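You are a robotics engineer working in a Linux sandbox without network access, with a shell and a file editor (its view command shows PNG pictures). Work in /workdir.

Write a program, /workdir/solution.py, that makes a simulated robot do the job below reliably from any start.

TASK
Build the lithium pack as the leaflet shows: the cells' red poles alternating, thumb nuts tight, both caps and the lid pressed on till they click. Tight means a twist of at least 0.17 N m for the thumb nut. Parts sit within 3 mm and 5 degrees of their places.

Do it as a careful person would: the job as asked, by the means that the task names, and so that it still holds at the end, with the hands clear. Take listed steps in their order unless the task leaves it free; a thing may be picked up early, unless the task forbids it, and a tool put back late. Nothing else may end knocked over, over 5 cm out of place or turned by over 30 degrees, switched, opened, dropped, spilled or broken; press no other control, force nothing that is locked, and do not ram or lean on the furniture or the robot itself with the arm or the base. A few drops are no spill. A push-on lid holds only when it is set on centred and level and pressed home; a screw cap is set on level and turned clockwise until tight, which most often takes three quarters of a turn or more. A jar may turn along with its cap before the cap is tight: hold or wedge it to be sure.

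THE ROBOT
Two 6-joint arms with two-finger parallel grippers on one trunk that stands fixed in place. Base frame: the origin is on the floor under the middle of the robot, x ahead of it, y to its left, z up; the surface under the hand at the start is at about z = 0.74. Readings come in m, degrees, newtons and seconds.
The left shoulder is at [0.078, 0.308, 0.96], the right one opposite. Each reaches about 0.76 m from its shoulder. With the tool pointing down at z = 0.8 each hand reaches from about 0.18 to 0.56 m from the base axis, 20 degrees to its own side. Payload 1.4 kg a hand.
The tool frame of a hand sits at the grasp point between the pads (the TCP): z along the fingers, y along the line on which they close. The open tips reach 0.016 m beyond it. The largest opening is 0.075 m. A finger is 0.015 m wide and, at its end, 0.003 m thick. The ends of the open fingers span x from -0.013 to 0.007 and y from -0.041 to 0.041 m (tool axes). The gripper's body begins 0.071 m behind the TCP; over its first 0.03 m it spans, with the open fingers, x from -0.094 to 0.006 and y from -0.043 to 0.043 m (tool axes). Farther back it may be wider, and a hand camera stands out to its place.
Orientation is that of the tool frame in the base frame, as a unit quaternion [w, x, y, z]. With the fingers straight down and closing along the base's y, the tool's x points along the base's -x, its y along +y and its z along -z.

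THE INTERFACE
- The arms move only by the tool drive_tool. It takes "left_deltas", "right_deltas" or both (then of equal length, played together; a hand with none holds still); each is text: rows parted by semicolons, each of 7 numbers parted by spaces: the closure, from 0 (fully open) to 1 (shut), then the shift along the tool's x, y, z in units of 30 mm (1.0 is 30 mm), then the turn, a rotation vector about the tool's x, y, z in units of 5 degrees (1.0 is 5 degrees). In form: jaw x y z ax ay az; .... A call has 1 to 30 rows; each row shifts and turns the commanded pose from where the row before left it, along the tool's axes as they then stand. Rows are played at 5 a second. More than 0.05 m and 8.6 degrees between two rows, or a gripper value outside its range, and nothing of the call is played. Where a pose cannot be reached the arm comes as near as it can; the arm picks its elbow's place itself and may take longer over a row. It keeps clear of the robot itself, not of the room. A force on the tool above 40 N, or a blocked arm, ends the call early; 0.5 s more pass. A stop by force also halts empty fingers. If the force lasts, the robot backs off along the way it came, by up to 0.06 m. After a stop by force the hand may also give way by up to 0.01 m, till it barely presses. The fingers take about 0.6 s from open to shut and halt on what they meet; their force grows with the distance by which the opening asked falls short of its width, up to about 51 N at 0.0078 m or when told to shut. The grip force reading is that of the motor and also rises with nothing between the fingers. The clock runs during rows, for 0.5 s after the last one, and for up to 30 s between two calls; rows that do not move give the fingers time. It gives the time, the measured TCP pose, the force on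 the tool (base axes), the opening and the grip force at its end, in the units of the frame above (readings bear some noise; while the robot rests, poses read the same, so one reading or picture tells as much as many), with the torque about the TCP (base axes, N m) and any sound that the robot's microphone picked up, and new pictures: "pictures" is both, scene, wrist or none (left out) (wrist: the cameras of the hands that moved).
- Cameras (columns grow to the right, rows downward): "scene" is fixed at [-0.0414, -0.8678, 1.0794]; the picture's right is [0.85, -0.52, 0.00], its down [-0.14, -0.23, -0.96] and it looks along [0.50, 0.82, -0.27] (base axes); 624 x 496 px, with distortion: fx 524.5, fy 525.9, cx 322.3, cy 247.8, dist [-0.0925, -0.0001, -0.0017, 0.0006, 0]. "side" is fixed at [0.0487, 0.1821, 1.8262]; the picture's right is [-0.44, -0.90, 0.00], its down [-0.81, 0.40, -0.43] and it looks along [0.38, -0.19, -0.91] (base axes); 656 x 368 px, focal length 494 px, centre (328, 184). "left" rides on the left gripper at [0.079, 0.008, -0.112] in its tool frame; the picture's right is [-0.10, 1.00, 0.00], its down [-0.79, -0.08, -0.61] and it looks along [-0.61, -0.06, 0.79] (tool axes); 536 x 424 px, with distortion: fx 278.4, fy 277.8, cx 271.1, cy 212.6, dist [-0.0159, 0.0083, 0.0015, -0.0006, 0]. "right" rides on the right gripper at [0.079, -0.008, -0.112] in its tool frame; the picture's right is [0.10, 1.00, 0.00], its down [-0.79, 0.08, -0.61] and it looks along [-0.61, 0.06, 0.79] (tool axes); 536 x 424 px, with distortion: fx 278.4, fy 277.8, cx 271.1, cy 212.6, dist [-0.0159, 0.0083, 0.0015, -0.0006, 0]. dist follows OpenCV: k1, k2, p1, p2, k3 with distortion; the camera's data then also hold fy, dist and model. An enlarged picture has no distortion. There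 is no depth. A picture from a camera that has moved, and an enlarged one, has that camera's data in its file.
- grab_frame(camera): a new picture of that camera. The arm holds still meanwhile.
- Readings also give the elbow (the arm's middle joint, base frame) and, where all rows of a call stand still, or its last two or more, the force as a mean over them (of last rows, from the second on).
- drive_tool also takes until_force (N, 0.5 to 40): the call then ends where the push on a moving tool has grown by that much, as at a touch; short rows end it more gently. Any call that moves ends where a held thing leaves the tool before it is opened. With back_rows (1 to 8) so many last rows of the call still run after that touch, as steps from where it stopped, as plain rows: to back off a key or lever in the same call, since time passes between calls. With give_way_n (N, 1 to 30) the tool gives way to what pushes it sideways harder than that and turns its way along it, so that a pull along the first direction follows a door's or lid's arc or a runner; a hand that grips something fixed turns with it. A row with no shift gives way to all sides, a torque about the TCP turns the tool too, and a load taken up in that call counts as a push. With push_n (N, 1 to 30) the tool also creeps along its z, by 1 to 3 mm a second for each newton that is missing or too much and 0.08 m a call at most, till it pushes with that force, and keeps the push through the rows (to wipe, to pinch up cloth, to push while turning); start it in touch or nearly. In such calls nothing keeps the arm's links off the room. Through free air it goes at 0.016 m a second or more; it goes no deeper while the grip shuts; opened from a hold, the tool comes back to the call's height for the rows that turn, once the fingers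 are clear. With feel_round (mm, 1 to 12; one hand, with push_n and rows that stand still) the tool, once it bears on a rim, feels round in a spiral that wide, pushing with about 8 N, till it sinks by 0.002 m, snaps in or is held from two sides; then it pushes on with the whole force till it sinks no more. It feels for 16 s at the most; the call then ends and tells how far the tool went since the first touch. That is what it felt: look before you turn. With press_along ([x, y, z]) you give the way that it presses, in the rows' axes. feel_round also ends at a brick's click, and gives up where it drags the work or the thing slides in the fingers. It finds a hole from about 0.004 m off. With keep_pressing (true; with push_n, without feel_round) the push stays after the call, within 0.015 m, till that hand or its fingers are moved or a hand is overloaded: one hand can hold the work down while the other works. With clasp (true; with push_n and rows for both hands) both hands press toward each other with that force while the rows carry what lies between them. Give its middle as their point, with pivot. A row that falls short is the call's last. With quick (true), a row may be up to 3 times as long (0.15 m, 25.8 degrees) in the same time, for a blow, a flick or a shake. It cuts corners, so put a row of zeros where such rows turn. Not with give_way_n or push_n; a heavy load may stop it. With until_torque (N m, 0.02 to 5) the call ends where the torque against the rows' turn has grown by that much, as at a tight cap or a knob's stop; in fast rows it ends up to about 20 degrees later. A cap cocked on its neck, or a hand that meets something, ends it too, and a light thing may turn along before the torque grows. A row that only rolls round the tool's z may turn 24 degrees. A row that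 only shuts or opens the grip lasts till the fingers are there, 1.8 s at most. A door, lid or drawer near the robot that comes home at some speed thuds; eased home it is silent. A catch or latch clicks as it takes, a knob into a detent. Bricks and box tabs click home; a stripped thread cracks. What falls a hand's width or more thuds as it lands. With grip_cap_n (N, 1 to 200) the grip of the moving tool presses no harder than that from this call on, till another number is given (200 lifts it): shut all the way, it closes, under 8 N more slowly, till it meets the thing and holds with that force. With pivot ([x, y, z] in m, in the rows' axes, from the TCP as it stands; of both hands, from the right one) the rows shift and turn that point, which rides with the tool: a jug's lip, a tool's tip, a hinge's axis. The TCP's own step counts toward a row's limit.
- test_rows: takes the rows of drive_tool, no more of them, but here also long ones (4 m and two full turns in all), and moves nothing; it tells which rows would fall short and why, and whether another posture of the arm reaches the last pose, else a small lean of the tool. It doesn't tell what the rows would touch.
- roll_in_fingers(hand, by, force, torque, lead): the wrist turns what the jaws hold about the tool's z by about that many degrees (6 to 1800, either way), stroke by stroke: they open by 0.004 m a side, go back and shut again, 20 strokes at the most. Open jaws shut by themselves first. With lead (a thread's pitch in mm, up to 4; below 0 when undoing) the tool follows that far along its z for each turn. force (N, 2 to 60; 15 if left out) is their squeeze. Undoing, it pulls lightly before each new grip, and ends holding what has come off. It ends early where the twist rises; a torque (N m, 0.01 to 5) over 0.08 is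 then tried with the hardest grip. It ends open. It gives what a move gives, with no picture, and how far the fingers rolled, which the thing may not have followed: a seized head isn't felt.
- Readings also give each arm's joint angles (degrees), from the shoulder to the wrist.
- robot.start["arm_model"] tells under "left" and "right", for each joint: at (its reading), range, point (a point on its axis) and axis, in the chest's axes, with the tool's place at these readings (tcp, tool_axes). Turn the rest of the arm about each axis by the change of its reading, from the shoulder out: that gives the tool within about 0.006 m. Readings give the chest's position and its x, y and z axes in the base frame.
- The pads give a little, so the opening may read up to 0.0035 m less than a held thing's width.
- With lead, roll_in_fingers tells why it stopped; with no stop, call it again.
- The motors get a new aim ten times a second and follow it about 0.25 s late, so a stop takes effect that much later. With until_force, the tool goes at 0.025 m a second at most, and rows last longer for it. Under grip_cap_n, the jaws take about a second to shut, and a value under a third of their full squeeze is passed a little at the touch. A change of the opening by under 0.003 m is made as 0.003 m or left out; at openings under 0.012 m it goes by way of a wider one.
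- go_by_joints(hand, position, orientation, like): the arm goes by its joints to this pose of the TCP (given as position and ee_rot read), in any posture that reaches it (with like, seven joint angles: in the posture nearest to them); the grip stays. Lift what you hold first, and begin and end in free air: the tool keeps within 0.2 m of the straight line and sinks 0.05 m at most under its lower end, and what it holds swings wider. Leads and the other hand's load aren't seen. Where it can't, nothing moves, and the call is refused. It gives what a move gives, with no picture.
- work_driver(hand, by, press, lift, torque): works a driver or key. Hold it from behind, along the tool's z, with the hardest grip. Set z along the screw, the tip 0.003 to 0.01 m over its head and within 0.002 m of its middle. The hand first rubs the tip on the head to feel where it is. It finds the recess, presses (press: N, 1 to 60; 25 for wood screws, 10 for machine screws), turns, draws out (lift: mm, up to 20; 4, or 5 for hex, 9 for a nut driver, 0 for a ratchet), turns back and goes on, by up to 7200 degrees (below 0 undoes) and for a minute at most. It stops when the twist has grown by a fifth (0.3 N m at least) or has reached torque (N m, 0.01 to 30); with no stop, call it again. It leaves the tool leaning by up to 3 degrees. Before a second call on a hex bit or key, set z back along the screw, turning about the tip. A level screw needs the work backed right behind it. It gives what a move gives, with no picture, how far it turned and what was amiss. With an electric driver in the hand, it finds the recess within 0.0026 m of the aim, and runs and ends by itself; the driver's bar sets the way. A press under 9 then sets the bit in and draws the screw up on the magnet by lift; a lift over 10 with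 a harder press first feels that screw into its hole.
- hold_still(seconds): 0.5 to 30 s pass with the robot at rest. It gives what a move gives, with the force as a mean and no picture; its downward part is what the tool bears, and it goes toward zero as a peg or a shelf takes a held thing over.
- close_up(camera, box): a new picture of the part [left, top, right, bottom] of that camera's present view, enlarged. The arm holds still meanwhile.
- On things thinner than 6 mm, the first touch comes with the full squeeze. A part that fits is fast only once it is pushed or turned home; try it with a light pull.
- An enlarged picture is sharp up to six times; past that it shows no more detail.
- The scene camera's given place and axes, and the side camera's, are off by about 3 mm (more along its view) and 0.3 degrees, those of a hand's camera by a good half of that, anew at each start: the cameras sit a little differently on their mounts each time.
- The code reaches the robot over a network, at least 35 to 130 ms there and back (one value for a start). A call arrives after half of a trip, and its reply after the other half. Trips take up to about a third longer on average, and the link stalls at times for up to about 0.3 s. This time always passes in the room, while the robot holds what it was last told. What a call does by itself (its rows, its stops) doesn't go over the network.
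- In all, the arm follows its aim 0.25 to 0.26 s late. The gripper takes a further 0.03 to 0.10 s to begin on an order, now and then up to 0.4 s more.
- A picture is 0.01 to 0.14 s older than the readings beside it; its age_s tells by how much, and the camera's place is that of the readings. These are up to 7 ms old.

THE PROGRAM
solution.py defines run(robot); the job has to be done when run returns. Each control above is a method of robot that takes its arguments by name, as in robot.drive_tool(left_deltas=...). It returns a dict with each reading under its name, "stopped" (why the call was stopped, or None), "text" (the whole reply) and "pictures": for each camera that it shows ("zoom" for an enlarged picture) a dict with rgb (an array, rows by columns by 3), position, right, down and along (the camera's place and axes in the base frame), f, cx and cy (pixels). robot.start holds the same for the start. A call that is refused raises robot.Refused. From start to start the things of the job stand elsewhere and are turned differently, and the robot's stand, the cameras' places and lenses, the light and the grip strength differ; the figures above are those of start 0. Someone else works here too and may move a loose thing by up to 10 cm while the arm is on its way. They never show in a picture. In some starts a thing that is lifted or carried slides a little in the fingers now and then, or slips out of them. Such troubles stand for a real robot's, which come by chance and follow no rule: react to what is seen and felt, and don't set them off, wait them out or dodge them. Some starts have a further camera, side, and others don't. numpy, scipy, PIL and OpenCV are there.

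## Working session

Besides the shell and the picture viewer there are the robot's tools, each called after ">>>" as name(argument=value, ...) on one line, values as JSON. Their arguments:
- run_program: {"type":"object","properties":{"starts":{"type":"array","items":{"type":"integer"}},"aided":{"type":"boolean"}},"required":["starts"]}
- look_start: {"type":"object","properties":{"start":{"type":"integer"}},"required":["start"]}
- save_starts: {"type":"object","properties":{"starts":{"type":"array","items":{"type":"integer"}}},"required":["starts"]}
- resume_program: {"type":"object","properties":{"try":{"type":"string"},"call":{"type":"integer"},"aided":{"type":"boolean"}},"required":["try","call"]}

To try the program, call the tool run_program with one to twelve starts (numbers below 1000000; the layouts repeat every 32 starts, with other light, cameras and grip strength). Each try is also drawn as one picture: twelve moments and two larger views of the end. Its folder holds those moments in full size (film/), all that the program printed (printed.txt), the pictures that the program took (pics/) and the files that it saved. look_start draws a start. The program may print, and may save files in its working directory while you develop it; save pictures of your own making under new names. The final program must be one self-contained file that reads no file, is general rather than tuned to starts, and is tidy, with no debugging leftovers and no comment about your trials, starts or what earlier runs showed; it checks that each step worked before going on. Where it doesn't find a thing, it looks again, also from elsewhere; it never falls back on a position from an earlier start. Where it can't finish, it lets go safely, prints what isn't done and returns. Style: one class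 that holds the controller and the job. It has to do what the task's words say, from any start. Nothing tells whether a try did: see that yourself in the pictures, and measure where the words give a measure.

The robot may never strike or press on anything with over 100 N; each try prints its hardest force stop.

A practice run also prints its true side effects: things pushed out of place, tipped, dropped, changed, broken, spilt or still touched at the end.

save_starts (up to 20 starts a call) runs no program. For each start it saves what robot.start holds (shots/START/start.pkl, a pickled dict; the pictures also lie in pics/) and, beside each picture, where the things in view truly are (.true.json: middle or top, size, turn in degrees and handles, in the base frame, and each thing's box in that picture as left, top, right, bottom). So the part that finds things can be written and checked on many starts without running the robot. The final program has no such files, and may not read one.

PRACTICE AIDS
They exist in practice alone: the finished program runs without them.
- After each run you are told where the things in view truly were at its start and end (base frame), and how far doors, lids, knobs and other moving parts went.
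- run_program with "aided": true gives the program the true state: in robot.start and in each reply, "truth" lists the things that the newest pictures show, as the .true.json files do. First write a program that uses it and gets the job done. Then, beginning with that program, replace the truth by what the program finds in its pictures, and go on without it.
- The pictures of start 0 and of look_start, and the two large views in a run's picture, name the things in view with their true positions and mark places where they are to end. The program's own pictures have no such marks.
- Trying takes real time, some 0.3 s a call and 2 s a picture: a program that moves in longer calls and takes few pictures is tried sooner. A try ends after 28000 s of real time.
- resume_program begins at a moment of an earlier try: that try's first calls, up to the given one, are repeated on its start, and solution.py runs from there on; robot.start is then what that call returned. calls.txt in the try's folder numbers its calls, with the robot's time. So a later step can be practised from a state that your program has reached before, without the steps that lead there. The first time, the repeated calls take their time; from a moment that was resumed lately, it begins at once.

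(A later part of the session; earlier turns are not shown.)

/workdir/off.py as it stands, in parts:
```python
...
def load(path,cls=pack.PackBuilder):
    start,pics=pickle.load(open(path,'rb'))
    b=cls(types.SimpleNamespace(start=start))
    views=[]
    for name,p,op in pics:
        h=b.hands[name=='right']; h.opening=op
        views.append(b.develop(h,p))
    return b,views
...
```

```bash
cd /workdir && sed -n 255,337p src/60_class.py; cat src/70_motion.py
```

```text
                slope = marks.normals * view.lens[:2] / seen[:, 2:]
                slope = np.c_[slope, -(slope * seen[:, :2]).sum(1) / seen[:, 2]] @ pose[:3, :3]
                slope = np.c_[slope, np.cross(marks.points, slope)]
                weight = found / (1 + (error * 5 / reach)**2) / (reach / 6)**2 * min(1, 16 / max(found.sum(), 1))
                information = slope.T @ (slope * weight[:, None])
                pull = information @ step + slope.T @ (weight * error)
                step = spread @ solve(np.eye(6) + information @ spread, pull)
        close = found & (abs(error) < 0.9 + 0.2 * MM * view.lens[0] / seen[:, 2])
        telling = np.square(slope[:, :3] / norm(slope[:, :3], axis=1)[:, None]) * marks.sharp[:, None]
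        fit = Record(pose=guess @ motion(step), information=information, pull=pull, count=marks.sharp.sum(),
                     length=len(np.unique(project(view.lens, seen[marks.sharp]) // 8, axis=0)),
                     quality=close[marks.sharp].mean(), weakest=((close @ telling + 1) / (telling.sum(0) + 1)).min())
        return blurred(fit, scatter(0.1, 0.1, 0.15, 0.15, 0.15, 0.1))

    def hidden(self, view, thing, in_front, paints=range(len(PAINTS))):
        """The pixels that the gripper and the other things' paints take up (all of them, or just those before the thing)."""
        others = self.others(thing) + [self.body]
        first = [thing] + self.riders(thing) if in_front else []
        scene = render(view.lens, view.whole, self.items(view, first + others), 0.5)
        taken = self.widen((scene.owner >= len(first)) & np.isin(scene.paint, paints), 1).repeat(2, 0).repeat(2, 1)
        return view.blocked | taken[:view.whole[1][1], :view.whole[1][0]]

    def track(self, view, thing):
        """Looks for a known thing where it should be, then round about.  True if seen, None if out of view."""
        guess, rows = self.foresee(view.hand, thing)
        spread, points = rows @ self.covariance @ rows.T, self.surface(thing, self.riders(thing))
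        _, covered, whole = agreement(view, points, guess, view.blocked)
        if covered < 0.15 * whole or covered < 60 or guess[2, 3] > 0.7:
            return None
        held, done = thing.parent in self.hands, [seat.done for seat in self.seats if seat.part is thing]
        slack = own_axes(self.world(thing), SLIDE if held else JOG if thing.parent else PUSH)
        rim, best = norm(points[:, :2], axis=1).max(), Record(merit=0.36)
        for added, doubt, sunk in ([(0 * slack, 0, 0)] + [(slack, 0.12, 5 * MM)] * (held or not all(done))
                                   + [(slack, 0.12, 0)] * (not any(done)) + [(9 * slack, 0.2, 0)] * held):
            if best.merit > (0.75 if sunk else 0.5):
                break
            wide, steps = 3 * spread + free_motions(thing.kind, 0.01 * slack + MISFIT + added), [np.r_[-sunk * self.world(thing)[2, :3], 0, 0, 0]]
            reach = 2 * np.sqrt(np.diag(wide) @ np.repeat([1, rim**2], 3) / 2) * view.lens[0] / guess[2, 3]
            if reach > 12 and not sunk:
                hidden = self.hidden(view, thing, True)
                steps.append(best_step(lambda steps: agreement(view, points, guess @ motion(steps), hidden)[0], wide))
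            fits = [fit for fit in (self.align(view, thing, guess, wide, step, min(reach, 9)) for step in steps) if fit and fit.count >= 10]
            if not fits and not doubt:
                return None
            best = max([best] + [Record(merit=min(fit.weakest, fit.quality - 0.09) - doubt, fit=fit, added=added) for fit in fits],
                       key=attrgetter("merit"))
        if not hasattr(best, "fit"):
            _, covered, whole = agreement(view, points, guess, self.hidden(view, thing, True))
            return False if covered > 0.5 * whole and guess[2, 3] < 0.5 else None
        surprise = solve(np.eye(6) + best.fit.information @ spread, best.fit.pull)
        if surprise @ spread @ surprise > 30:
            self.loosen(thing, best.added if best.added.any() else slack)
        elif held and thing.kind in ROUND:
            depth = np.r_[0.04 * inv(guess)[:3, 3], 0, 0, 0]
            best.fit = blurred(best.fit, np.outer(depth, depth) + scatter(0, 0, 0, 4, 4, 0))
        self.correct(rows, best.fit)
        view.seen.append(thing)
        return True

    def register(self, view):
        """Where the camera's place is in doubt, finds it roughly by all the things that stand."""
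        things = [thing for thing in self.others() if thing.parent not in self.hands]
        sights = [(agreement(view, self.skins[t.kind], self.foresee(view.hand, t)[0], view.blocked)[1], t) for t in things]
        sights = [t for covered, t in sorted(sights, key=lambda sight: -sight[0]) if covered > 50]
        if len(sights) > 1:
            guess, rows = self.foresee(view.hand, sights[0])
            spread, points = rows @ self.covariance @ rows.T, self.surface(sights[0], sights[1:])
            if np.trace(spread[:3, :3]) > (5 * MM)**2:
                step = best_step(lambda steps: agreement(view, points, guess @ motion(steps), view.blocked)[0], 2 * spread, 700)
                information = inv(scatter(4, 4, 4, 1.5, 1.5, 1.5))
                self.correct(rows, Record(information=information, pull=information @ step))

    def register_pack(self, view):
        """Finds a pack that was pushed.  As its bays look alike, it also tries the places whole bays away."""
        guess, points = self.foresee(view.hand, self.case)[0], self.surface(self.case, self.riders(self.case))[::2]

        def merit(poses):
            return agreement(view, points, guess @ poses, view.blocked)[0] * np.exp(-norm(poses[..., :3, 3], axis=-1) / 0.3)

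        found = motion(best_step(lambda steps: merit(motion(steps)), scatter(40, 40, 0, 0, 0, 15), 1500))
        found = [pose @ motion(best_step(lambda steps: merit(pose @ motion(steps)), PUSH / 2, 100))
                 for pose in [np.eye(4), *found @ planar(np.array([0, -50, 50, -100, 100]) * MM, 0)]]
        self.case.pose = self.case.pose @ max(found, key=merit)

    # ------------------------------------------------------------ moving

    @staticmethod
    def viewpoint(hand, x, y, z, yaw, tilt):
        return planar(x, y * hand.side, z, yaw * DEG * hand.side) @ rigid(turn=-tilt * DEG * Y) @ DOWN

    def reach(self, hand, poses):
        """The joint readings at which the tool truly has these poses."""
        joints = joints_for(hand.base, inv(self.stand(hand)) @ poses)
        return joints - self.bend(hand, joints - hand.errors[OFFSETS])

    def tool_at(self, hand, joints):
        return self.stand(hand) @ chain(hand.base, joints + self.bend(hand, joints))[..., 6, :, :]

    def note(self, hand, reply):
        hand.opening = reply[hand.name + "_opening"]
        self.clicked |= any(sound in str(reply.get("heard")) for sound in ("snap", "click"))
        self.joints_now(hand, joints_for(hand.base, self.reading(reply, hand.name)))
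        return reply

    def drive(self, hand, steps, **options):
        """Plays small motions of the commanded pose as rows.  A stop, or a row that falls short, sets the command adrift."""
        units = np.repeat([30 * MM, 5 * DEG], 3)
        for first in range(0, len(steps), 30):
            rows = ";".join(" ".join(f"{v:.5f}" for v in [hand.jaw, *(step / units)]) for step in steps[first:first + 30])
            reply = self.note(hand, self.robot.drive_tool(**{hand.name + "_deltas": rows}, **options))
            hand.adrift |= bool(reply["stopped"]) or "out of reach" in reply["text"]
            if reply["stopped"]:
                hand.wanted = hand.joints
                if options:
                    break
                raise RuntimeError(reply["stopped"])
            for step in steps[first:first + 30]:
                hand.aim = hand.aim @ motion(step)
        return reply

    def aims(self, hand, joints):
        """What to command for these joint angles, given what load and friction hold the soft joints back."""
        return np.clip(joints + hand.trim - self.loads(hand, joints)[1] / STIFFNESS, *FARTHEST_AIMS)

    def anchor(self, hand):
        """Commands the wanted pose outright, so that the rows go on from a known one."""
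        hand.trim, hand.adrift = np.zeros(6), False
        hand.aim = chain(hand.base, self.aims(hand, hand.wanted))[6]
        turn = Rotation.from_matrix(hand.aim[:3, :3]).as_quat()
        try:
            self.note(hand, self.robot.go_by_joints(hand=hand.name, position=hand.aim[:3, 3].tolist(),
                                                    orientation=np.roll(turn, 1).tolist(), like=list(hand.posture)))
        except self.robot.Refused:
            hand.aim = chain(hand.base, hand.joints)[6]

    def follow(self, hand, path, pace=0.04, **options):
        """Moves through joint angles at so many metres a row."""
        if hand.adrift:
            self.anchor(hand)
        path = np.atleast_2d(path)
        pace = np.broadcast_to(pace, len(path))
        fine = self.between(np.c_[np.vstack([joints_for(hand.base, hand.aim), self.aims(hand, path)]), np.r_[pace[0], pace]], 2 * DEG)
        poses = chain(hand.base, fine)[:, 6]
        turns = Rotation.from_matrix((inv(poses[:-1]) @ poses[1:])[:, :3, :3]).magnitude()
        rows = np.r_[0, np.cumsum(np.maximum(norm(np.diff(poses[:, :3, 3], axis=0), axis=1) / fine[1:, 6], turns / (8.2 * DEG)) + 1e-9)]
        share = np.linspace(0, 1, int(1.25 * rows[-1]) + 2)[1:]
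        share -= 0.24 * np.sin(2 * np.pi * share) / (2 * np.pi)
        poses = chain(hand.base, np.stack([np.interp(share * rows[-1], rows, column) for column in fine.T], 1))[:, 6]
        hand.wanted = path[-1]
        return self.drive(hand, [twist(step) for step in inv(np.r_[[hand.aim], poses[:-1]]) @ poses], **options)

    @staticmethod
    def between(corners, gap):
        """A line through joint angles, filled in."""
        return np.vstack([corners[:1]] + [np.linspace(a, b, int(abs(b - a).max() / gap) + 2)[1:] for a, b in zip(corners, corners[1:])])

    def clearance(self, tools, balls, skip=(), extra=()):
        """The least gap round balls that ride on the tool, at each of its poses."""
        points = apply(tools, balls[:, :3])
        gaps = points[..., 2] - TABLE + 3 * MM
        low, high = points.min((0, 1)) - 0.06, points.max((0, 1)) + 0.06
        for thing in self.others() + [self.body, *extra]:
            for dx, dy, z0, z1, x, y in BOXES[thing.kind] * (thing not in skip and thing.parent not in self.hands):
                pose, half = self.world(thing) @ rigid(np.array([x, y, (z0 + z1) / 2]) * MM), np.array([dx, dy, z1 - z0]) * MM / 2
                extent = abs(pose[:3, :3]) @ half
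                if (pose[:3, 3] + extent > low).all() and (pose[:3, 3] - extent < high).all():
                    out = abs((points - pose[:3, 3]) @ pose[:3, :3]) - half
                    gaps = np.minimum(gaps, norm(np.maximum(out, 0), axis=-1) + np.minimum(out.max(-1), 0))
        return (gaps - balls[:, 3]).min(-1)

    def room(self, hand, tools, balls, skip=(), extra=()):
        """Like clearance, with the wrist's motors as well."""
        wrists = chain(hand.base, joints_for(hand.base, tools))[:, 3]
        return np.minimum(self.clearance(tools, balls, skip, extra), self.clearance(wrists, WRIST, (self.body, *skip), extra))

    def route(self, hand, goal):
        """A clear way to the goal's joint angles, straight or over or round things, with the room along it."""
        ends, dice = np.array([hand.wanted, goal]), np.random.default_rng(0)
        balls, tools = hand_balls(hand.opening), self.tool_at(hand, ends)
        if hand.held:
            balls = np.vstack([balls, np.pad(apply(hand.held.pose, box_points(BOXES[hand.held.kind])), ((0, 0), (0, 1)))])
        room = self.room(hand, tools, balls)
        inward = (hand.base - tools[:, :3, 3]) * [1, 1, 0]
        inward /= norm(inward, axis=1)[:, None]
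        detours = [up * Z + back * inward for up, back in sorted(product((0, 0.02, 0.04, 0.07, 0.1, 0.14, 0.19), (0, 0.05, 0.1)), key=sum)]
        detours += [dice.normal(0.06 * Z, 0.05, (2, 3)) for _ in range(40)]
        ways = []
        for detour in detours:
            vias = np.clip(self.reach(hand, rigid(detour) @ tools), *(LIMITS + [[3 * DEG], [-3 * DEG]]))
            path = self.between([ends[0], *vias, ends[1]], 1.5 * DEG)
            poses = self.tool_at(hand, path)
            away, gaps = norm(poses[:, None, :3, 3] - tools[:, :3, 3], axis=2), self.room(hand, poses, balls)
            aside = norm(poses[:, None, :2, 3] - tools[:, :2, 3], axis=2)
            if (gaps > min(0.008, room.min() - 0.006)).all():
                ways.append(Record(path=path, gaps=gaps, cost=(np.minimum(0.028, (room - 0.003 + 0.1 * away + 0.3 * aside).min(1)) - gaps).max()))
                if ways[-1].cost < 0:
                    break
        if not ways:
            raise RuntimeError(f"no clear way for the {hand.name} hand")
        return min(ways, key=by_cost)

    def travel(self, hand, pose):
        """Goes through free air, slowly where things are near, and checks that the arm got there."""
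        way = self.route(hand, np.clip(self.reach(hand, pose), *(LIMITS + [[DEG], [-DEG]])))
        hand.trim = np.zeros(6)
        self.follow(hand, way.path, np.clip(0.6 * way.gaps, 0.014, 0.03 if hand.held else 0.045))
        drift = twist(inv(chain(hand.base, hand.wanted)[6]) @ chain(hand.base, hand.joints)[6])
        hand.adrift |= norm(drift[:3]) > 0.008 or norm(drift[3:]) > 3 * DEG
        if norm(drift[:3]) > 0.03:
            hand.wanted = hand.joints
            raise RuntimeError(f"the {hand.name} arm fell short")

    def above(self, hand, pose, height):
        """A pose raised by a height, or as far as the arm reaches."""
        poses = rigid(np.linspace(0, height, 12)[:, None] * Z) @ pose
        return poses[np.r_[leeway(self.reach(hand, poses[1:])) > 2 * DEG, False].argmin()]

    def glide(self, hand, pose, pace=0.012):
        """Goes straight to a pose."""
        start = self.tool_at(hand, hand.wanted)
        shares = np.linspace(0, 1, int(norm((pose - start)[:3, 3]) / 0.008) + 2)[1:]
        path = self.reach(hand, blend(start, pose, shares))
        if leeway(path[-1]) < -7 * DEG:
            raise RuntimeError(f"the {hand.name} arm does not reach")
        return self.follow(hand, path, pace)

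    @staticmethod
    def near(hand, pose, slack, point):
        """Whether a frame on the tool lies within slack of where it would with the tool at a pose."""
        shift, turn = (hand.pose @ point - pose @ point)[:3, 3], twist(inv(pose) @ hand.pose)[3:]
        return norm(shift[:2]) < slack and abs(shift[2]) < slack + 1.5 * MM and norm(turn) < 0.6 * DEG + slack / 0.15

    def settle(self, hand, pose, slack, point=np.eye(4), strain=3 * DEG):
        """Nudges the tool towards a pose until it is near.  The strain is bounded in each of the arm's principal motions."""
        screws = adjoint(inv(hand.pose)) @ hand.jacobian[:, hand.columns][:, OFFSETS]
        motions = svd(np.repeat([1, 0.15], 3)[:, None] * screws)[2]
        for _ in range(5):
            if self.near(hand, pose, slack, point):
                return
            hand.trim = np.clip(motions @ (hand.trim + 0.7 * (hand.wanted - hand.joints)), -strain, strain) @ motions
            self.glide(hand, pose)

    def bear(self, hand, weight):
        """Stays in place while the hand takes up a weight, or presses down with a negative one."""
        hand.weight = weight
        return self.follow(hand, hand.wanted, 0.01)

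    def relax(self, hand):
        """Takes the strain out of the arm where it is."""
        hand.wanted, hand.trim = hand.joints, np.zeros(6)
        self.bear(hand, 0.0)

    def set_jaws(self, hand, opening):
        hand.jaw = float(np.clip(1 - opening / WIDEST, 0, 1))
        return self.drive(hand, np.zeros((1, 6)))

    def park(self, hand):
        pose = self.viewpoint(hand, *PARKED)
        if norm(hand.pose[:3, 3] - pose[:3, 3]) > 0.03:
            self.travel(hand, pose)

    def employ(self, hand):
        """Gets the other hand out of this one's way."""
        self.park(self.hands[hand is self.hands[0]])
```

```bash
cd /workdir && cat src/35_job.py; cat t97.py; cat t94.py; cat devrun.py
```

```text
# ---------------------------------------------------------------- the pack, and how its parts are gripped

STOCK = {"case": 1, "rack": 1, "cell": 4, "lid": 1, "spacer": 3, "bar": 3, "nut": 6, "red cap": 1, "black cap": 1}
FLOOR, STUD_SPAN, COLLAR_SPAN = 5, 56, 61
STUDS = np.array([[0, -25, 105], [0, 25, 105]]) * MM
# The leaflet's steps: kind, and x, y, z (mm) and yaw in the case.  The marks are on its -y wall, with + at the -x end.
LEAFLET = ([("spacer", x, 0, FLOOR, 0) for x in (-50, 0, 50)]
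           + [("cell", x, 0, FLOOR, yaw) for x, yaw in ((-75, 0), (25, 0), (-25, 180), (75, 180))]
           + [("bar", x, y, FLOOR + 105, 0) for x, y in ((-50, 25), (0, -25), (50, 25))]
           + [("nut", x, y, FLOOR + 107, 0) for x, y in ((-75, 25), (-25, 25), (-25, -25), (25, -25), (25, 25), (75, 25))]
           + [("red cap", -75, -25, FLOOR + 105, 0), ("black cap", 75, -25, FLOOR + 105, 0), ("lid", 0, 0, 57.5, 0)])


def toppled(kind, turn):
    """The pose of a kind that has turned over and lies on the origin."""
    corners = apply(rigid(turn=turn * DEG), assemble(SOLIDS[kind]).corners)
    low, high = corners.min(0), corners.max(0)
    return rigid(-np.r_[(low + high)[:2] / 2, low[2]], turn * DEG)


def resting(sides, tip, bite, tilts, rest=np.eye(4)):
    """One way for a kind to rest, with grasps on its sides (yaw, width, cost, x, y) at the fingertips' height and bite."""
    grasps = []
    for (yaw, width, cost, x, y), tilt in product(sides, np.array(tilts) * DEG):
        height = tip + bite / 2 * np.cos(tilt) + max(5 * np.sin(tilt), -7 * np.sin(tilt))
        pose = inv(rest) @ planar(x * MM, y * MM, height * MM, yaw * DEG) @ rigid(turn=-tilt * Y) @ DOWN @ rigid((bite / 2 - 16) * MM * Z)
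        grasps.append((pose, width * MM, cost))
    return Record(rest=rest, grasps=grasps, bite=bite * MM, middle=rigid((tip + bite / 2) * MM * Z))


def grip(turns, upright, *fallen, gap=5, entry=0, rise=0, weight=0.0, skews=((0, 0),)):
    """How a kind is handled.  A grasp that suits two of its rests turns it from one to the other.

    It looks the same in so many turns.  The fingers open by gap on each side.  Its seat takes it from entry
    above, and it clears the pack at rise.  Where it is hard to reach, the closing fingers may skew and lean it."""
    poses, widths, costs = map(np.array, zip(*(grasp for way in (upright, *fallen) for grasp in way.grasps)))
    rests = {way.rest.tobytes(): way.rest for way in (upright, *fallen)}
    return Record(poses=poses, widths=widths, costs=costs, rests=np.array(list(rests.values())), hinged=widths == COLLAR_SPAN * MM,
                  hanging=widths == STUD_SPAN * MM,
                  turns=planar(0, 0, 0, np.arange(turns) * 2 * np.pi / turns), bite=upright.bite, gap=gap * MM,
                  entry=entry * MM, rise=max(entry + 10, rise) * MM, weight=weight,
                  skews=[upright.middle @ rigid(turn=skew * DEG * Z) @ rigid(turn=lean * DEG * Y) @ inv(upright.middle) for skew, lean in skews])


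def opening_for(kind, width, skew=np.eye(4)):
    """How far the fingers open for a grasp."""
    return min(WIDEST, width + 2 * GRIPS[kind].gap + abs(twist(skew)[3:]) @ [0, 0.034, 0.063])


def round_grip(kind, width, length, tip, bite, middle, entry):
    sides, lying = [(0, width, 0, 0, 0)], toppled(kind, 90 * Y)
    return grip(24, resting(sides, tip, bite, ROLLING), resting([(0, width, 2, 0, 0)], min(tip + 2.5, 15), 9, (55,)),
                resting([(yaw, width, 0, middle, 0) for yaw in (0, 180)], (width - bite) / 2, bite, (0, 25), lying),
                resting([(yaw, length, 1, 0, 0) for yaw in (90, -90)], 4, 13, (0,), lying),
                resting(sides, bite - 6.5, bite, (-38, 52), toppled(kind, 180 * Y)), entry=entry)


def awkward_cell():
    """A far cell that faces the arm is lifted by its studs.  Lying flat, it is too wide for the fingers, which hinge it up by them."""
    yield resting([(yaw, STUD_SPAN, 5, 0, 0) for yaw in (0, 180)], 105.5, 12, (40, 52, 60))
    for flip in planar(0, 0, 0, np.array([0, np.pi])):
        on_edge, flat = toppled("cell", 90 * X) @ flip, toppled("cell", 90 * Y) @ flip
        yield resting([(yaw, 36, 1, 0, 0) for yaw in (90, -90)], 53, 27, (0, 25), on_edge)
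        yield resting([(0, COLLAR_SPAN, 0, 56.5, 0)], 9, 12, (0, -20, -35), flat)
        yield resting([(180, COLLAR_SPAN, 0, 57.5, 0)], 8, 12, (48,), flat)


def lies_flat(poses):
    return abs(poses[..., 2, 0]) > 0.7


WIDEST, LIFT, RELAY = 0.075, 0.012, 5
TILTS = (-20, 0, 10, 20, 30, 40, 52)
ROLLING = TILTS + (-45, -38, 45)
GRIPS = {
    "case": grip(2, resting([(yaw, 8, 0, 97.5, 0) for yaw in (90, -90)] + [(yaw, 12, 1, x, 46.5) for yaw in (0, 180) for x in (-25, 25)],
                            48, 20, (0, 15, 30)), gap=8),
    "spacer": grip(2, resting([(90, 12, 0, 0, 0)], 42, 20, ROLLING + (60,)),
                   resting([(yaw, 62, 0, 0, 0) for yaw in (90, -90)], 2, 9, (-38, 0, 25, 45, 52), toppled("spacer", 90 * Y)),
                   resting([], 68, 20, (), toppled("spacer", 90 * X)), gap=7, entry=64),
    "cell": grip(1, resting([(yaw, 36, abs(y) / 5, 0, y) for yaw in (90, -90) for y in (0, -22, 22)], 73, 27, ROLLING + (60,)),
                 *awkward_cell(), gap=4, entry=64, rise=120, weight=5.7, skews=list(product((0, 20, -20), (0, 10, -10, 20, -20)))),
    "bar": grip(2, resting([(90, 17, 0, 0, 0), (0, 20.5, 2.5, 0, 0)], 3.5, 10, ROLLING),
                resting([(yaw, 13.5, 0, 0, 0) for yaw in (0, 180)], 5, 12, (0, 20, 40), toppled("bar", 90 * X)),
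                resting([(90, 72.4, 2, 0, 0)], 6, 12, (-38, 0, 52), toppled("bar", 180 * X)),
                entry=10, skews=[(skew, 0) for skew in (0, 20, -20)]),
    "nut": round_grip("nut", 21.5, 23.5, 15, 9, 6, entry=8),
    "red cap": round_grip("red cap", 22, 22, 8, 14, -1, entry=10),
    "black cap": round_grip("black cap", 22, 22, 8, 14, -1, entry=10),
    "lid": grip(2, resting([(0, 14.4, 0, 0, 0)], 90, 21, TILTS[1:] + (60,)), gap=7, entry=11, rise=85, weight=1.5,
                skews=[(skew, 0) for skew in (0, 20, -20, 35, -35, 50, -50)]),
}
CLICKING, TIGHT, HOVER = ("red cap", "black cap", "lid"), 0.22, 0.006
ROUND_ABOUT = [radius * MM * np.array([np.cos(2.4 * k), np.sin(2.4 * k), 0])
               for k, radius in enumerate((0, 0, 1.2, 1.2, 1.2, 2, 2, 2, 2.6, 2.6))]
ON_NUT = raised(GRIPS["nut"].poses[TILTS.index(0)], 1.5 * MM)

"""hand motion while closing: does the part ride along?"""
from off import *
from devrun import *
import glob
from multiprocessing import Pool
def one(run):
    L=[l for l in open(f'runs/{run}/log.txt') if len(l.split())>2]; out=[]
    for i,l in enumerate(L):
        if l.split()[2]=='lift' and 'jaws 0.0' in L[i-1] and L[i-2].split()[2]=='look':
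            nxt=[m for m in L[i:i+4] if m.split()[2]=='look']
            if not nxt or 'in hand' not in nxt[0]: continue
            n0,n1=int(L[i-2].split()[0]),int(nxt[0].split()[0])
            try: b1,v1=replay(run,n1); b0,v0=replay(run,n0)
            except FileNotFoundError: continue
            t1=v1.hand.held; t0=[t for t in b0.things if t.name==t1.name][0]
            b0.study(v0); b1.prepare(v1)
            at=np.array([[0,0,0.012]]) if t1.kind in SMALL else apply(inv(t1.pose),np.zeros((1,3)))
            pre=apply(inv(v0.hand.pose)@b0.world(t0),at)[0]; prior=apply(t1.pose,at)[0]
            g,rows=b1.foresee(v1.hand,t1)
            sp=scatter(4,4,6,0.5,0.5,0.5*(t1.kind not in ROUND))
            f=b1.align(v1,t1,g,sp,np.zeros(6),6)
            g0,_=b0.foresee(v0.hand,t0); f0=b0.align(v0,t0,g0,sp,np.zeros(6),4)
            if not f or not f0: continue
            fit=apply(inv(v1.hand.pose)@v1.hand.camera@f.pose,at)[0]; fit0=apply(inv(v0.hand.pose)@v0.hand.camera@f0.pose,at)[0]
            out.append((run,n1,t1.kind,(prior-pre)/MM,(fit-pre)/MM,(fit-fit0)/MM,f.quality))
    return out
if __name__=='__main__':
    with Pool(2) as pool: R=sum(pool.map(one,[r[5:] for r in sorted(glob.glob('runs/03[69]_start*'))]),[])
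    pickle.dump(R,open('tmp/close.pkl','wb'))
    R.sort(key=lambda r:-norm(r[3][[0,2]]))
    for r in R[:40]: print(r[0],r[1],r[2],'moved',r[3],'fit-pre',r[4],'fit-fit0',r[5],'%.2f'%r[6])
    print(len(R),np.percentile([norm(r[3][[0,2]]) for r in R],[25,50,75,90,95]))
import glob,re,numpy as np
rows=[]
for f in sorted(glob.glob('runs/03[5-9]_start*/log.txt')):
    L=open(f).read().split('\n')
    for i,l in enumerate(L):
        if 'LANDED nut' in l and l.endswith(' in'):
            land=np.array(l.split('[')[1].split(']')[0].split(),float)
            F=np.array(L[i-1].split('F [')[1].split(']')[0].split(),float)
            sw=[m for m in L[i:i+40] if ' swing ' in m][:2]
            seat=[m for m in L[i:i+6] if 'fasten' in m and '(' in m]
            if not seat or len(sw)<2: continue
            s=np.array(re.search(r'\((-?\d+), (-?\d+)\)',seat[0]).groups(),float)
            n=np.array(sw[0].split('nut [')[1].split(']')[0].split(),float)
            rows.append((np.hypot(*(n[:2]-s)),f[5:16],l.split()[0],land,sw[0].split()[3],n-np.r_[s,112],F))
rows.sort(key=lambda r:-r[0])
np.set_printoptions(precision=1,suppress=True)
for r in rows[:22]: print('%.1f'%r[0],*r[1:])
z=np.array([r[3][2] for r in rows]); print(len(rows),np.percentile(z,[0,5,25,50,75,95,100]))
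print(np.percentile([r[0] for r in rows],[25,50,75,95]))
"""development wrapper: logs, overlays, snapshots"""
import os; os.environ['OPENBLAS_NUM_THREADS']='1'
import sys, pickle, json, time, traceback, functools
import numpy as np, cv2
cv2.setNumThreads(1)
import pack
from pack import *
np.set_printoptions(precision=1,suppress=True,linewidth=200)
U=np.repeat([MM,DEG],3)
class Proxy:
    def __init__(s,robot,n=0):
        s.r=robot; s.n=n; s.start=robot.start; s.Refused=robot.Refused; s.t=robot.start.get('time',0); s.f=open('log.txt','a'); s.depth=0; s.last=None
    def log(s,*a):
        print(f'{s.n:4d} {s.t:6.1f}','  '*s.depth,*a,file=s.f,flush=True)
    def __getattr__(s,name):
        fn=getattr(s.r,name)
        def call(**k):
            s.n+=1
            r=fn(**k); s.t=r.get('time',s.t); s.last=r
            txt=[l for l in r.get('text','').split('\n') if l and not l.startswith(('time','left_','right_','chest','left joints allow','right joints allow','stop'))]
            if name not in('grab_frame','close_up') and (txt or r.get('stopped')): s.log('!',name,{a:b for a,b in k.items() if 'deltas' not in a},str(r.get('stopped')).split(';')[0],txt)
            return r
        return call
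def brief(a):
    if isinstance(a,list): return '+'.join(map(brief,a))
    if isinstance(a,Record):
        if hasattr(a,'name'): return a.name
        if hasattr(a,'tools') and not hasattr(a,'take'): return f'[{a.hand.name} {a.thing.name} cost {a.cost:.1f}]'
        if hasattr(a,'take'): return f'[{a.hand.name} {a.thing.name} tilt {np.degrees(np.arcsin(-a.take[2,0])):.0f} g{a.grasp} cost {a.cost:.1f} skew {twist(a.skew)[3:]/DEG} spot {None if a.spot is None else np.round(a.spot.reshape(-1,4,4)[-1,:2,3],3).tolist()}]'
    if isinstance(a,(int,float,str)): return f'{a:.4g}' if isinstance(a,float) else str(a)
    return ''
def traced(name):
    def f(s,*a,**k):
        if not s.robot: return getattr(PackBuilder,name)(s,*a,**k)
        s.robot.log(name,*[brief(x) for x in a]); s.robot.depth+=1
        try: return getattr(PackBuilder,name)(s,*a,**k)
        except RuntimeError as e:
            if not getattr(e,'told',0): s.robot.log('TROUBLE',e); e.told=1
            raise
        finally: s.robot.depth-=1
    return f
def overlay(b,view,scale=1.5):
    img=cv2.resize(view.raw,None,fx=scale,fy=scale,interpolation=cv2.INTER_CUBIC).copy()
    for t in b.others():
        pose=inv(view.hand.camera)@b.world(t)
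        if pose[2,3]<0.02 or pose[2,3]>0.45: continue
        m=b.marks(view,t,pose,1)
        if m is None: continue
        px=(project(view.lens,apply(pose,m.points))+0.5)*scale-0.5
        col=(0,255,0) if t in view.seen else (255,0,255)
        for (x,y),s in zip(px,m.sharp):
            cv2.circle(img,(int(round(x*16)),int(round(y*16))),10 if s else 4,col if s else (0,200,255),-1,cv2.LINE_AA,4)
    return img
SHAPES={}
class Dev(PackBuilder):
    draw=True
    keep=True
    def __getstate__(s): return {k:v for k,v in s.__dict__.items() if k not in('robot','shapes','skins')}
    def __setstate__(s,d):
        s.__dict__.update(d); s.robot=None
        if not SHAPES: SHAPES.update(shapes={kind: assemble(solids) for kind, solids in SOLIDS.items()},skins={kind: skin(solids) for kind, solids in SOLIDS.items()})
        s.__dict__.update(SHAPES)
    def develop(s,hand,p):
        if s.keep and s.robot:
            os.makedirs('looks',exist_ok=True); q=dict(p); q['rgb']=cv2.imencode('.png',p['rgb'])[1]
            pickle.dump((s,hand,q),open(f'looks/{s.robot.n:04d}.pkl','wb'))
        return super().develop(hand,p)
    def snap(s,tag):
        pickle.dump(s,open(f'state_{s.robot.n}.pkl','wb')); s.robot.log('SNAP',tag)
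    def fill(s,seat):
        s.snap(seat.name); return traced('fill')(s,seat)
    def bring_case(s):
        s.snap('case'); return traced('bring_case')(s)
    def insert(s,move,seat):
        s.pending=(move,seat); s.snap('insert'); s.pending=None; return traced('insert')(s,move,seat)
    def fasten(s,hand,seat):
        s.pending=(hand,seat); s.snap('fasten'); s.pending=None; return traced('fasten')(s,hand,seat)
    def look(s,hand,*a,**k):
        t0=time.process_time(); v=super().look(hand,*a,**k)
        held=hand.held
        s.robot.log('look',hand.name,'cpu %.1f'%(time.process_time()-t0),'seen',' '.join(t.name.replace(' ','') for t in v.seen),'| missed',[t.name for t in s.things if t.misses or not t.known],
                    ('in hand %s'%(twist(held.pose@inv(s.turn_of(held))@GRIPS[held.kind].poses[held.grasp])/U) if held else ''))
        if s.draw:
            os.makedirs('ov',exist_ok=True); cv2.imwrite(f'ov/{s.robot.n:04d}.jpg',overlay(s,v)[:int(330*1.5),:,::-1])
        return v
    def glide(s,hand,pose,*a,**k):
        r=super().glide(hand,pose,*a,**k)
        p=hand.held.pose if hand.held else np.eye(4)
        s.robot.log('glide miss',(hand.pose@p-pose@p)[:3,3]/MM,twist(inv(pose)@hand.pose)[3:]/DEG,'F',np.array(r[hand.name+'_force']),'z %.1f'%((hand.pose@p)[2,3]/MM-740))
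        return r
    def set_jaws(s,hand,o):
        r=super().set_jaws(hand,o); s.robot.log('jaws %.1f -> %.1f'%(o/MM,hand.opening/MM),r[hand.name+'_gripper_force']); return r
    def withdraw(s,hand,t):
        traced('withdraw')(s,hand,t)
    def swing(s,hand,nut,tool,sense,*a,**k):
        j=hand.joints[5]; r=super().swing(hand,nut,tool,sense,*a,**k)
        s.robot.log('swing %.0f'%((hand.joints[5]-j)/DEG),'Mz',r[hand.name+'_moment'][2],'nut',(inv(s.case.pose)@s.world(nut))[:3,3]/MM); return r
    def inspect(s,seat):
        o=PackBuilder.offset(s,seat,seat.part); super().inspect(seat); s.robot.log('INSPECT',seat.name,np.r_[o[:3,3]/MM,np.arccos(min(o[2,2],1))/DEG],seat.fast,seat.done)
    def offset(s,seat,part):
        o=super().offset(seat,part)
        if part.parent in s.hands: s.robot.log('LANDED',seat.kind,o[:3,3]/MM,'tilt %.1f'%(np.arccos(min(o[2,2],1))/DEG),'in' if o[2,3]<GRIPS[seat.kind].entry-0.0035 else 'RIM')
        return o
for name in 'plan_roll shove dislodge stand_up anchor forget recover survey search look_at take lift set_down slide_case line_up travel bear release make_room empty touch'.split():
    setattr(Dev,name,traced(name))
def start(robot,resume=None):
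    if resume:
        b=upgrade(pickle.load(open(resume,'rb'))); b.robot=Proxy(robot,int(resume.split('_')[-1][:-4]))
    else: b=Dev(Proxy(robot))
    return b
def guarded(b,fn):
    try: fn()
    except Exception:
        b.robot.log(traceback.format_exc()); print(traceback.format_exc()[-300:])
    b.snap('end')
def replay(run,n):
    """builder before look n of a run, and the view"""
    b,hand,p=pickle.load(open(f'/workdir/runs/{run}/looks/{n:04d}.pkl','rb')); p['rgb']=cv2.imdecode(p['rgb'],1)
    return upgrade(b),b.develop(hand,p)
def upgrade(b):
    b.__dict__.setdefault('tried',[])
    for t in b.things: t.__dict__.setdefault('lost',False); t.__dict__.setdefault('trace',None)
    for h in b.hands: h.__dict__.setdefault('adrift',False); h.__dict__.setdefault('posture',[0,5,0,95,76,90,0])
    return b
```

```bash
cd /workdir && grep -n "fill nut at (75, 25)" runs/039_start65/log.txt | head; n=$(grep -n "fill nut at (75, 25)" runs/039_start65/log.txt | head -1 | cut -d: -f1); sed -n "${n},+75p" runs/039_start65/log.txt | cut -c1-230; for r in runs/039_*; do echo $r $(grep -c -i "snap'\|heard" $r/log.txt); done
```

```text
990: 750 1307.2  fill nut at (75, 25)
1054: 801 1367.2  fill nut at (75, 25)
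1066: 807 1386.2  fill nut at (75, 25)
1160: 875 1502.5  fill nut at (75, 25)
1185: 889 1531.3  fill nut at (75, 25)
1228: 917 1591.0  fill nut at (75, 25)
1320: 982 1709.8  fill nut at (75, 25)
1411:1048 1839.8  fill nut at (75, 25)
1475:1095 1951.3  fill nut at (75, 25)
1505:1114 1993.1  fill nut at (75, 25)
 750 1307.2  fill nut at (75, 25)
 750 1307.2    take [right nut 16 tilt 0 g1 cost 3.6 skew [0. 0. 0.] spot None]
 751 1308.8      jaws 31.5 -> 31.0 0.1
 751 1308.8      travel right 
 755 1314.8      look right cpu 0.1 seen redcap19 nut16 rack1 | missed [] 
 755 1314.8      line_up right nut 16  0.0015
 756 1316.1        glide miss [2.2 1.2 1.9] [-0.  -0.2 -0. ] F [3.6 4.  0. ] z 47.9
 757 1317.0        glide miss [-0.2 -0.8 -4.6] [-0.3 -0.3 -0. ] F [8.4 6.2 0. ] z 41.4
 758 1317.8        glide miss [-0.1 -0.7 -1.5] [-0.  -0.2 -0. ] F [ 3.2  2.3 -0.2] z 44.5
 759 1317.8        look right cpu 0.1 seen redcap19 nut16 rack1 | missed [] 
 760 1319.0        glide miss [2.8 0.2 2.9] [0.6 0.3 0.1] F [-1.9 -1.   0. ] z 48.9
 761 1319.8        glide miss [ 2.2 -0.3  2.5] [0.3 0.2 0.1] F [1.3 0.  1.7] z 48.4
 762 1320.9        glide miss [ 1.4 -0.1  1.5] [0.1 0.2 0.1] F [-10.2  -9.    0.7] z 47.5
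 763 1320.9        look right cpu 0.1 seen redcap19 nut16 rack1 | missed [] 
 764 1322.3      glide miss [ 0.5  0.8 -1.9] [ 0.   0.1 -0.2] F [-6.9 -5.7  0.3] z 29.1
 764 1322.3      line_up right nut 16  0.0012
 765 1322.3        look right cpu 0.1 seen nut16 rack1 | missed [] 
 766 1323.5        glide miss [ 0.3  1.5 -0.8] [ 0.   0.1 -0.3] F [-3.3 -2.4 -0.4] z 30.2
 767 1324.5        glide miss [ 0.5  1.4 -0.9] [0.  0.1 0.2] F [11.4  9.3 -2.4] z 30.1
 768 1325.3        glide miss [-1.4 -0.1 -2.4] [-0.4 -0.1  0.2] F [ 7.9  6.7 -1.7] z 28.6
 769 1326.2        glide miss [-1.5 -0.1 -2.4] [-0.4 -0.1 -0. ] F [-2.  -1.  -3.1] z 28.6
 770 1327.1        glide miss [0.1 1.1 0.3] [ 0.2  0.  -0.1] F [ 3.3  3.1 -1.1] z 31.3
 771 1327.1        look right cpu 0.1 seen nut16 rack1 | missed [] 
 772 1328.2        glide miss [3.8 3.8 7.1] [ 1.1  0.4 -0.1] F [-3.6 -2.7 -0.3] z 38.1
 773 1329.1        glide miss [-0.9 -1.6 -3.1] [-0.5 -0.2  0. ] F [-1.7 -0.6 -0.4] z 27.9
 774 1330.0        glide miss [ 1.  -0.   0.1] [ 0.1 -0.  -0. ] F [ 3.2  2.7 -0.7] z 31.0
 775 1330.0        look right cpu 0.1 seen nut16 rack1 | missed [] 
 776 1331.1        glide miss [4.2 3.2 4.4] [ 0.7  0.1 -0.1] F [-8.5 -6.7  1. ] z 35.3
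 777 1332.0        glide miss [-1.8 -1.8 -5.8] [-0.5 -0.4 -0. ] F [10.3  8.3 -2.9] z 25.1
 778 1332.8        glide miss [ 0.9 -1.   0.8] [-0.1  0.2  0.1] F [ 4.   2.9 -0.7] z 31.7
 779 1333.7        glide miss [ 0.8 -1.1  0.6] [-0.1  0.2  0.1] F [ 2.4  2.5 -0.1] z 31.5
 780 1334.7        glide miss [-0.7 -1.2 -1.1] [-0.  0.  0.] F [10.7  7.9 -1.3] z 29.9
 781 1334.7        look right cpu 0.1 seen nut16 rack1 | missed [] 
 782 1336.0      jaws 0.0 -> 20.5 49.7
 782 1336.0    lift right 0.021
 783 1337.3      glide miss [-3.1 -2.  -5.4] [-0.6 -0.3  0.1] F [-1.   0.3 -1.7] z 12.8
 784 1337.3      look right cpu 0.1 seen redcap19 nut16 rack1 | missed [] in hand [-0.1 -0.   2.3  0.  -0.3  0. ]
 784 1337.3    SNAP insert
 784 1337.3    insert [right nut 16 tilt 0 g1 cost 3.6 skew [0. 0. 0.] spot None] nut at (75, 25)
 784 1337.3      travel right 
 787 1347.0      look right cpu 0.3 seen redcap19 nut16 nut14 bar12 cell5 cell4 cell3 cell2 case0 | missed [] in hand [-0.1 -0.   2.2  0.  -0.2  0. ]
 787 1347.0      line_up right case 0+nut 16  0.0006 
 788 1348.6        glide miss [ 0.5 -0.7 -2.4] [ 0.1 -0.  -0. ] F [-0.5  0.5  0.8] z 123.9
 789 1349.5        glide miss [-0.2 -0.6 -2. ] [0.2 0.  0. ] F [1.1 1.  0. ] z 124.3
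 790 1349.5        look right cpu 0.3 seen redcap19 nut18 nut16 bar12 cell5 cell4 cell3 case0 | missed [] in hand [-0.1 -0.   2.2  0.  -0.2  0. ]
 791 1351.0        glide miss [ 0.1 -0.3  0.7] [ 0.2 -0.  -0.1] F [1.8 5.6 0.9] z 127.0
 792 1351.0        look right cpu 0.3 seen redcap19 nut18 nut16 bar12 cell5 cell4 cell3 case0 | missed [] in hand [-0.1 -0.   2.1  0.  -0.2  0. ]
 793 1353.2      glide miss [0.3 0.5 7.3] [-0.4 -0.2  0. ] F [3.9 8.9 3.5] z 115.6
 793 1353.2      LANDED nut [-0.3 -0.5  3.3] tilt 0.4 in
 794 1354.1      glide miss [-0.3  0.5  6.1] [-0.5 -0.1  0. ] F [0.5 1.7 1.5] z 115.4
 794 1354.1    SNAP fasten
 794 1354.1    fasten right nut at (75, 25)
 795 1356.7      swing -59 Mz 0.02 nut [ 76.1  20.8 115.3]
 795 1356.7      release right case 0
 795 1356.7        bear right 0
 797 1358.7        jaws 31.5 -> 31.2 0.1
 799 1367.2      swing 221 Mz -0.02 nut [ 75.7  21.1 116.8]
 799 1367.2      line_up right nut 16  0.0015
 800 1367.2        look right cpu 0.3 seen nut18 nut17 bar12 bar11 spacer8 cell5 cell4 case0 | missed ['nut 16'] 
 801 1367.2        look right cpu 0.5 seen nut18 nut17 bar12 bar11 spacer8 cell5 cell4 case0 | missed ['nut 16'] 
 801 1367.2        TROUBLE the nut is not where it should be
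 801 1367.2  recover
 801 1367.2    search 
 801 1367.2  SNAP nut at (75, 25)
 801 1367.2  fill nut at (75, 25)
 801 1367.2    INSPECT nut at (75, 25) [ 0.4 -4.3  4.7  0. ] False False
 801 1367.2    take [left nut 16 tilt 0 g1 cost 0.0 skew [0. 0. 0.] spot None]
 801 1367.2      travel right 
 804 1379.7      jaws 31.5 -> 31.0 0.0
 804 1379.7      travel left 
 806 1386.2      look left cpu 0.3 seen redcap19 nut18 nut17 nut15 bar12 bar11 bar10 spacer9 spacer8 cell5 cell4 cell3 case0 | missed ['nut 16'] 
 807 1386.2      look left cpu 0.3 seen redcap19 nut18 nut17 nut15 bar12 bar11 bar10 spacer9 spacer8 cell5 cell4 cell3 case0 | missed ['nut 16'] 
 807 1386.2      TROUBLE the nut is not where it should be
 807 1386.2  recover
 807 1386.2    search 
 807 1386.2  SNAP nut at (75, 25)
runs/039_start65 0
runs/039_start66 3
runs/039_start67 3
runs/039_start68 3
runs/039_start70 3
runs/039_start73 3
runs/039_start75 3
runs/039_start76 3
runs/039_start80 3
runs/039_start82 3
runs/039_start86 3
runs/039_start93 3
```

```bash
cd /workdir && python3 - <<'E'
import pickle,numpy as np
np.set_printoptions(precision=1,suppress=True)
R=pickle.load(open('tmp/close.pkl','rb'))
R.sort(key=lambda r:-np.linalg.norm(r[3][[0,2]]))
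for r in R[:25]: print(r[0],r[1],r[2],'moved',r[3],'fit-pre',r[4],'fit-fit0',r[5],'%.2f'%r[6])
print(len(R),np.percentile([np.linalg.norm(r[3][[0,2]]) for r in R],[25,50,75,90,95]))
N=[r for r in R if r[2]=='nut']
print(len(N)); 
E
python3 t94.py
```

```text
039_start65 784 nut moved [-1.7  3.4  5.1] fit-pre [0.1 3.2 0.5] fit-fit0 [0.2 3.2 0.3] 1.00
036_start27 370 bar moved [3.5 0.4 1. ] fit-pre [0.7 0.5 4. ] fit-fit0 [1.6 0.9 2.2] 0.41
039_start86 546 nut moved [ 0.3  0.5 -3.1] fit-pre [-1.2  0.4 -0.8] fit-fit0 [-0.3  0.3 -2.5] 1.00
039_start68 632 nut moved [ 0.9 -0.3 -2.9] fit-pre [ 1.4 -0.2 -3.8] fit-fit0 [ 1.2 -0.2 -3.5] 0.95
039_start93 167 spacer moved [-2.4 -0.6 -1.7] fit-pre [-2.8 -0.1  0.6] fit-fit0 [-1.6  0.  -1.1] 0.84
036_start28 198 spacer moved [-1.4 -0.3 -2.5] fit-pre [-1.3 -0.1 -1.7] fit-fit0 [-1.  -0.2 -2.6] 1.00
039_start93 537 bar moved [-1.  -0.5 -2.5] fit-pre [-1.5 -0.8 -1.2] fit-fit0 [-1.  -0.7 -2. ] 0.91
039_start80 103 spacer moved [-0.5 -0.9 -2.4] fit-pre [ 0.6 -0.4 -6.9] fit-fit0 [ 0.8 -0.4 -7.3] 0.85
039_start80 274 cell moved [-1.8 -0.  -1.5] fit-pre [-0.8  0.1 -1.3] fit-fit0 [-1.   0.2 -1. ] 0.88
036_start25 331 cell moved [-1.6 -0.7 -1.7] fit-pre [-6.3 -0.8 -0.5] fit-fit0 [-6.4 -0.7 -0.6] 0.61
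036_start28 231 spacer moved [-1.2 -0.4 -2. ] fit-pre [-1.4 -0.3 -1.8] fit-fit0 [-1.2 -0.4 -2.4] 0.90
039_start73 649 nut moved [-1.1 -0.4 -2. ] fit-pre [-1.8 -0.5 -1.6] fit-fit0 [-1.6 -0.6 -2. ] 1.00
036_start26 862 nut moved [-0.4  1.4 -2.2] fit-pre [-0.5  1.1 -1. ] fit-fit0 [-0.1  1.  -1.7] 1.00
036_start29 208 spacer moved [-1.2 -0.4 -1.7] fit-pre [-2.3 -0.4  0.4] fit-fit0 [-2.6 -0.1  0.6] 0.94
036_start25 925 nut moved [-0.2  0.1 -2. ] fit-pre [-0.2 -0.  -1.6] fit-fit0 [-0.1 -0.  -1.7] 1.00
039_start70 62 spacer moved [-1.  -0.4 -1.8] fit-pre [-1.6 -0.1 -1.6] fit-fit0 [-1.2  0.1 -2.4] 0.96
039_start70 323 bar moved [-1.8  0.4  0.8] fit-pre [-0.9  0.9  0.5] fit-fit0 [-1.1  1.1  1.1] 0.77
036_start27 142 spacer moved [-0.5  0.1 -1.8] fit-pre [-1.   0.8 -1.4] fit-fit0 [-1.   0.8 -1.6] 0.75
039_start70 943 lid moved [-1.1  0.2 -1.4] fit-pre [-1.   0.  -2.3] fit-fit0 [-0.9 -0.  -2.6] 1.00
039_start75 45 spacer moved [-1.8 -0.1  0.3] fit-pre [-1.8 -0.6  0.6] fit-fit0 [-1.5 -0.7  0.4] 0.77
036_start30 720 nut moved [ 0.1 -0.1 -1.8] fit-pre [-0.1 -0.1 -0.3] fit-fit0 [ 0.5 -0.2 -1.3] 1.00
036_start27 112 spacer moved [-0.4  0.1 -1.8] fit-pre [-0.4  0.3 -1.4] fit-fit0 [-0.2  0.3 -2. ] 0.88
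036_start25 167 spacer moved [-0.2  0.9 -1.8] fit-pre [-0.4  0.7 -1.3] fit-fit0 [-0.1  0.4 -1.7] 0.88
039_start67 727 nut moved [-0.4 -0.1 -1.7] fit-pre [-0.3  0.1 -1.6] fit-fit0 [-0.4  0.1 -1.5] 1.00
039_start65 525 nut moved [-0.4 -0.3 -1.7] fit-pre [-1.2 -0.2 -0.5] fit-fit0 [-0.8 -0.2 -1.1] 1.00
474 [0.4 0.6 1.  1.5 1.8]
156
4.3 039_start65 793 [-0.3 -0.5  3.3] -59 [ 1.1 -4.2  3.3] [3.9 8.9 3.5]
3.7 036_start24 800 [-0.6 -2.1  4.3] -55 [ 0.5 -3.7  4.4] [ 5.5 -7.4  5.2]
3.4 036_start31 618 [-0.4 -0.1  2.7] -55 [ 2.3 -2.5  2.2] [ 6.2 -6.6  3.1]
3.1 036_start31 1003 [ 0.9 -0.6  2. ] -47 [ 1.9 -2.4  2.3] [ 1.7 -1.6  2.8]
3.0 036_start27 922 [ 0.6 -0.7  2.4] -52 [ 2.8 -1.2  2.9] [1.7 1.1 6. ]
3.0 036_start28 804 [-1.2 -0.9  2.6] -63 [ 1.7 -2.5  2.3] [3.1 3.8 2.9]
3.0 036_start25 543 [ 0.4 -0.7  2.7] -162 [2.9 0.8 2.6] [-3.  -3.   1.1]
2.9 039_start82 582 [-1.2 -0.7  2.9] -62 [-2.3  1.7  3.3] [ 2.1 -1.1  5.5]
2.7 036_start31 429 [ 0.6 -1.   3.5] -161 [2.7 0.3 3.7] [5.5 5.8 4.5]
2.6 036_start27 442 [ 0.1 -0.3  2.5] -51 [ 1.8 -1.9  2.1] [5.2 3.2 4.4]
2.6 036_start25 846 [ 1.  -2.4  2.8] -171 [2.4 0.9 2.2] [0.7 0.4 3.3]
2.5 036_start28 877 [-1.3 -1.   2.7] -52 [ 1.1 -2.3  2.3] [2.2 3.  4.3]
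2.5 036_start25 467 [ 0.2 -0.8  2.1] -171 [2.4 0.8 2. ] [1.5 0.4 2.6]
2.5 039_start93 1061 [0.2 0.6 2. ] -171 [-2.5  0.2  1.8] [-4.7 -1.   3.1]
2.5 039_start73 856 [-0.5  0.9  2.3] -141 [-1.9 -1.6  2.2] [3.2 1.7 3.6]
2.4 036_start31 510 [-0.4  0.1  2.7] -58 [ 1.2 -2.1  2.7] [ 3.2 -2.4  4. ]
2.4 035_start21 861 [-0.2 -0.2  2.6] -151 [-2.1 -1.2  2.5] [4.4 2.3 5.1]
2.4 039_start93 884 [0.3 0.9 3. ] -163 [-2.4 -0.2  2.2] [3.5 1.3 4.2]
2.4 039_start65 440 [-1.2  0.1  3. ] -135 [-2.3 -0.6  2.4] [1.5 0.4 4.8]
2.4 039_start82 370 [-1.  -0.5  2.8] -52 [-1.9  1.4  3.3] [ 0.5 -0.3  3.4]
2.3 036_start25 947 [ 1.  -1.6  2.4] -164 [2.2 0.8 1.8] [2.7 2.6 3. ]
2.2 039_start76 664 [ 0.7 -0.   3.3] -62 [ 0.8 -2.1  3.1] [ 6.  -5.8  4.4]
156 [0.6 1.8 2.3 2.5 2.9 3.6 4.3]
[1.  1.4 1.9 2.8]
```

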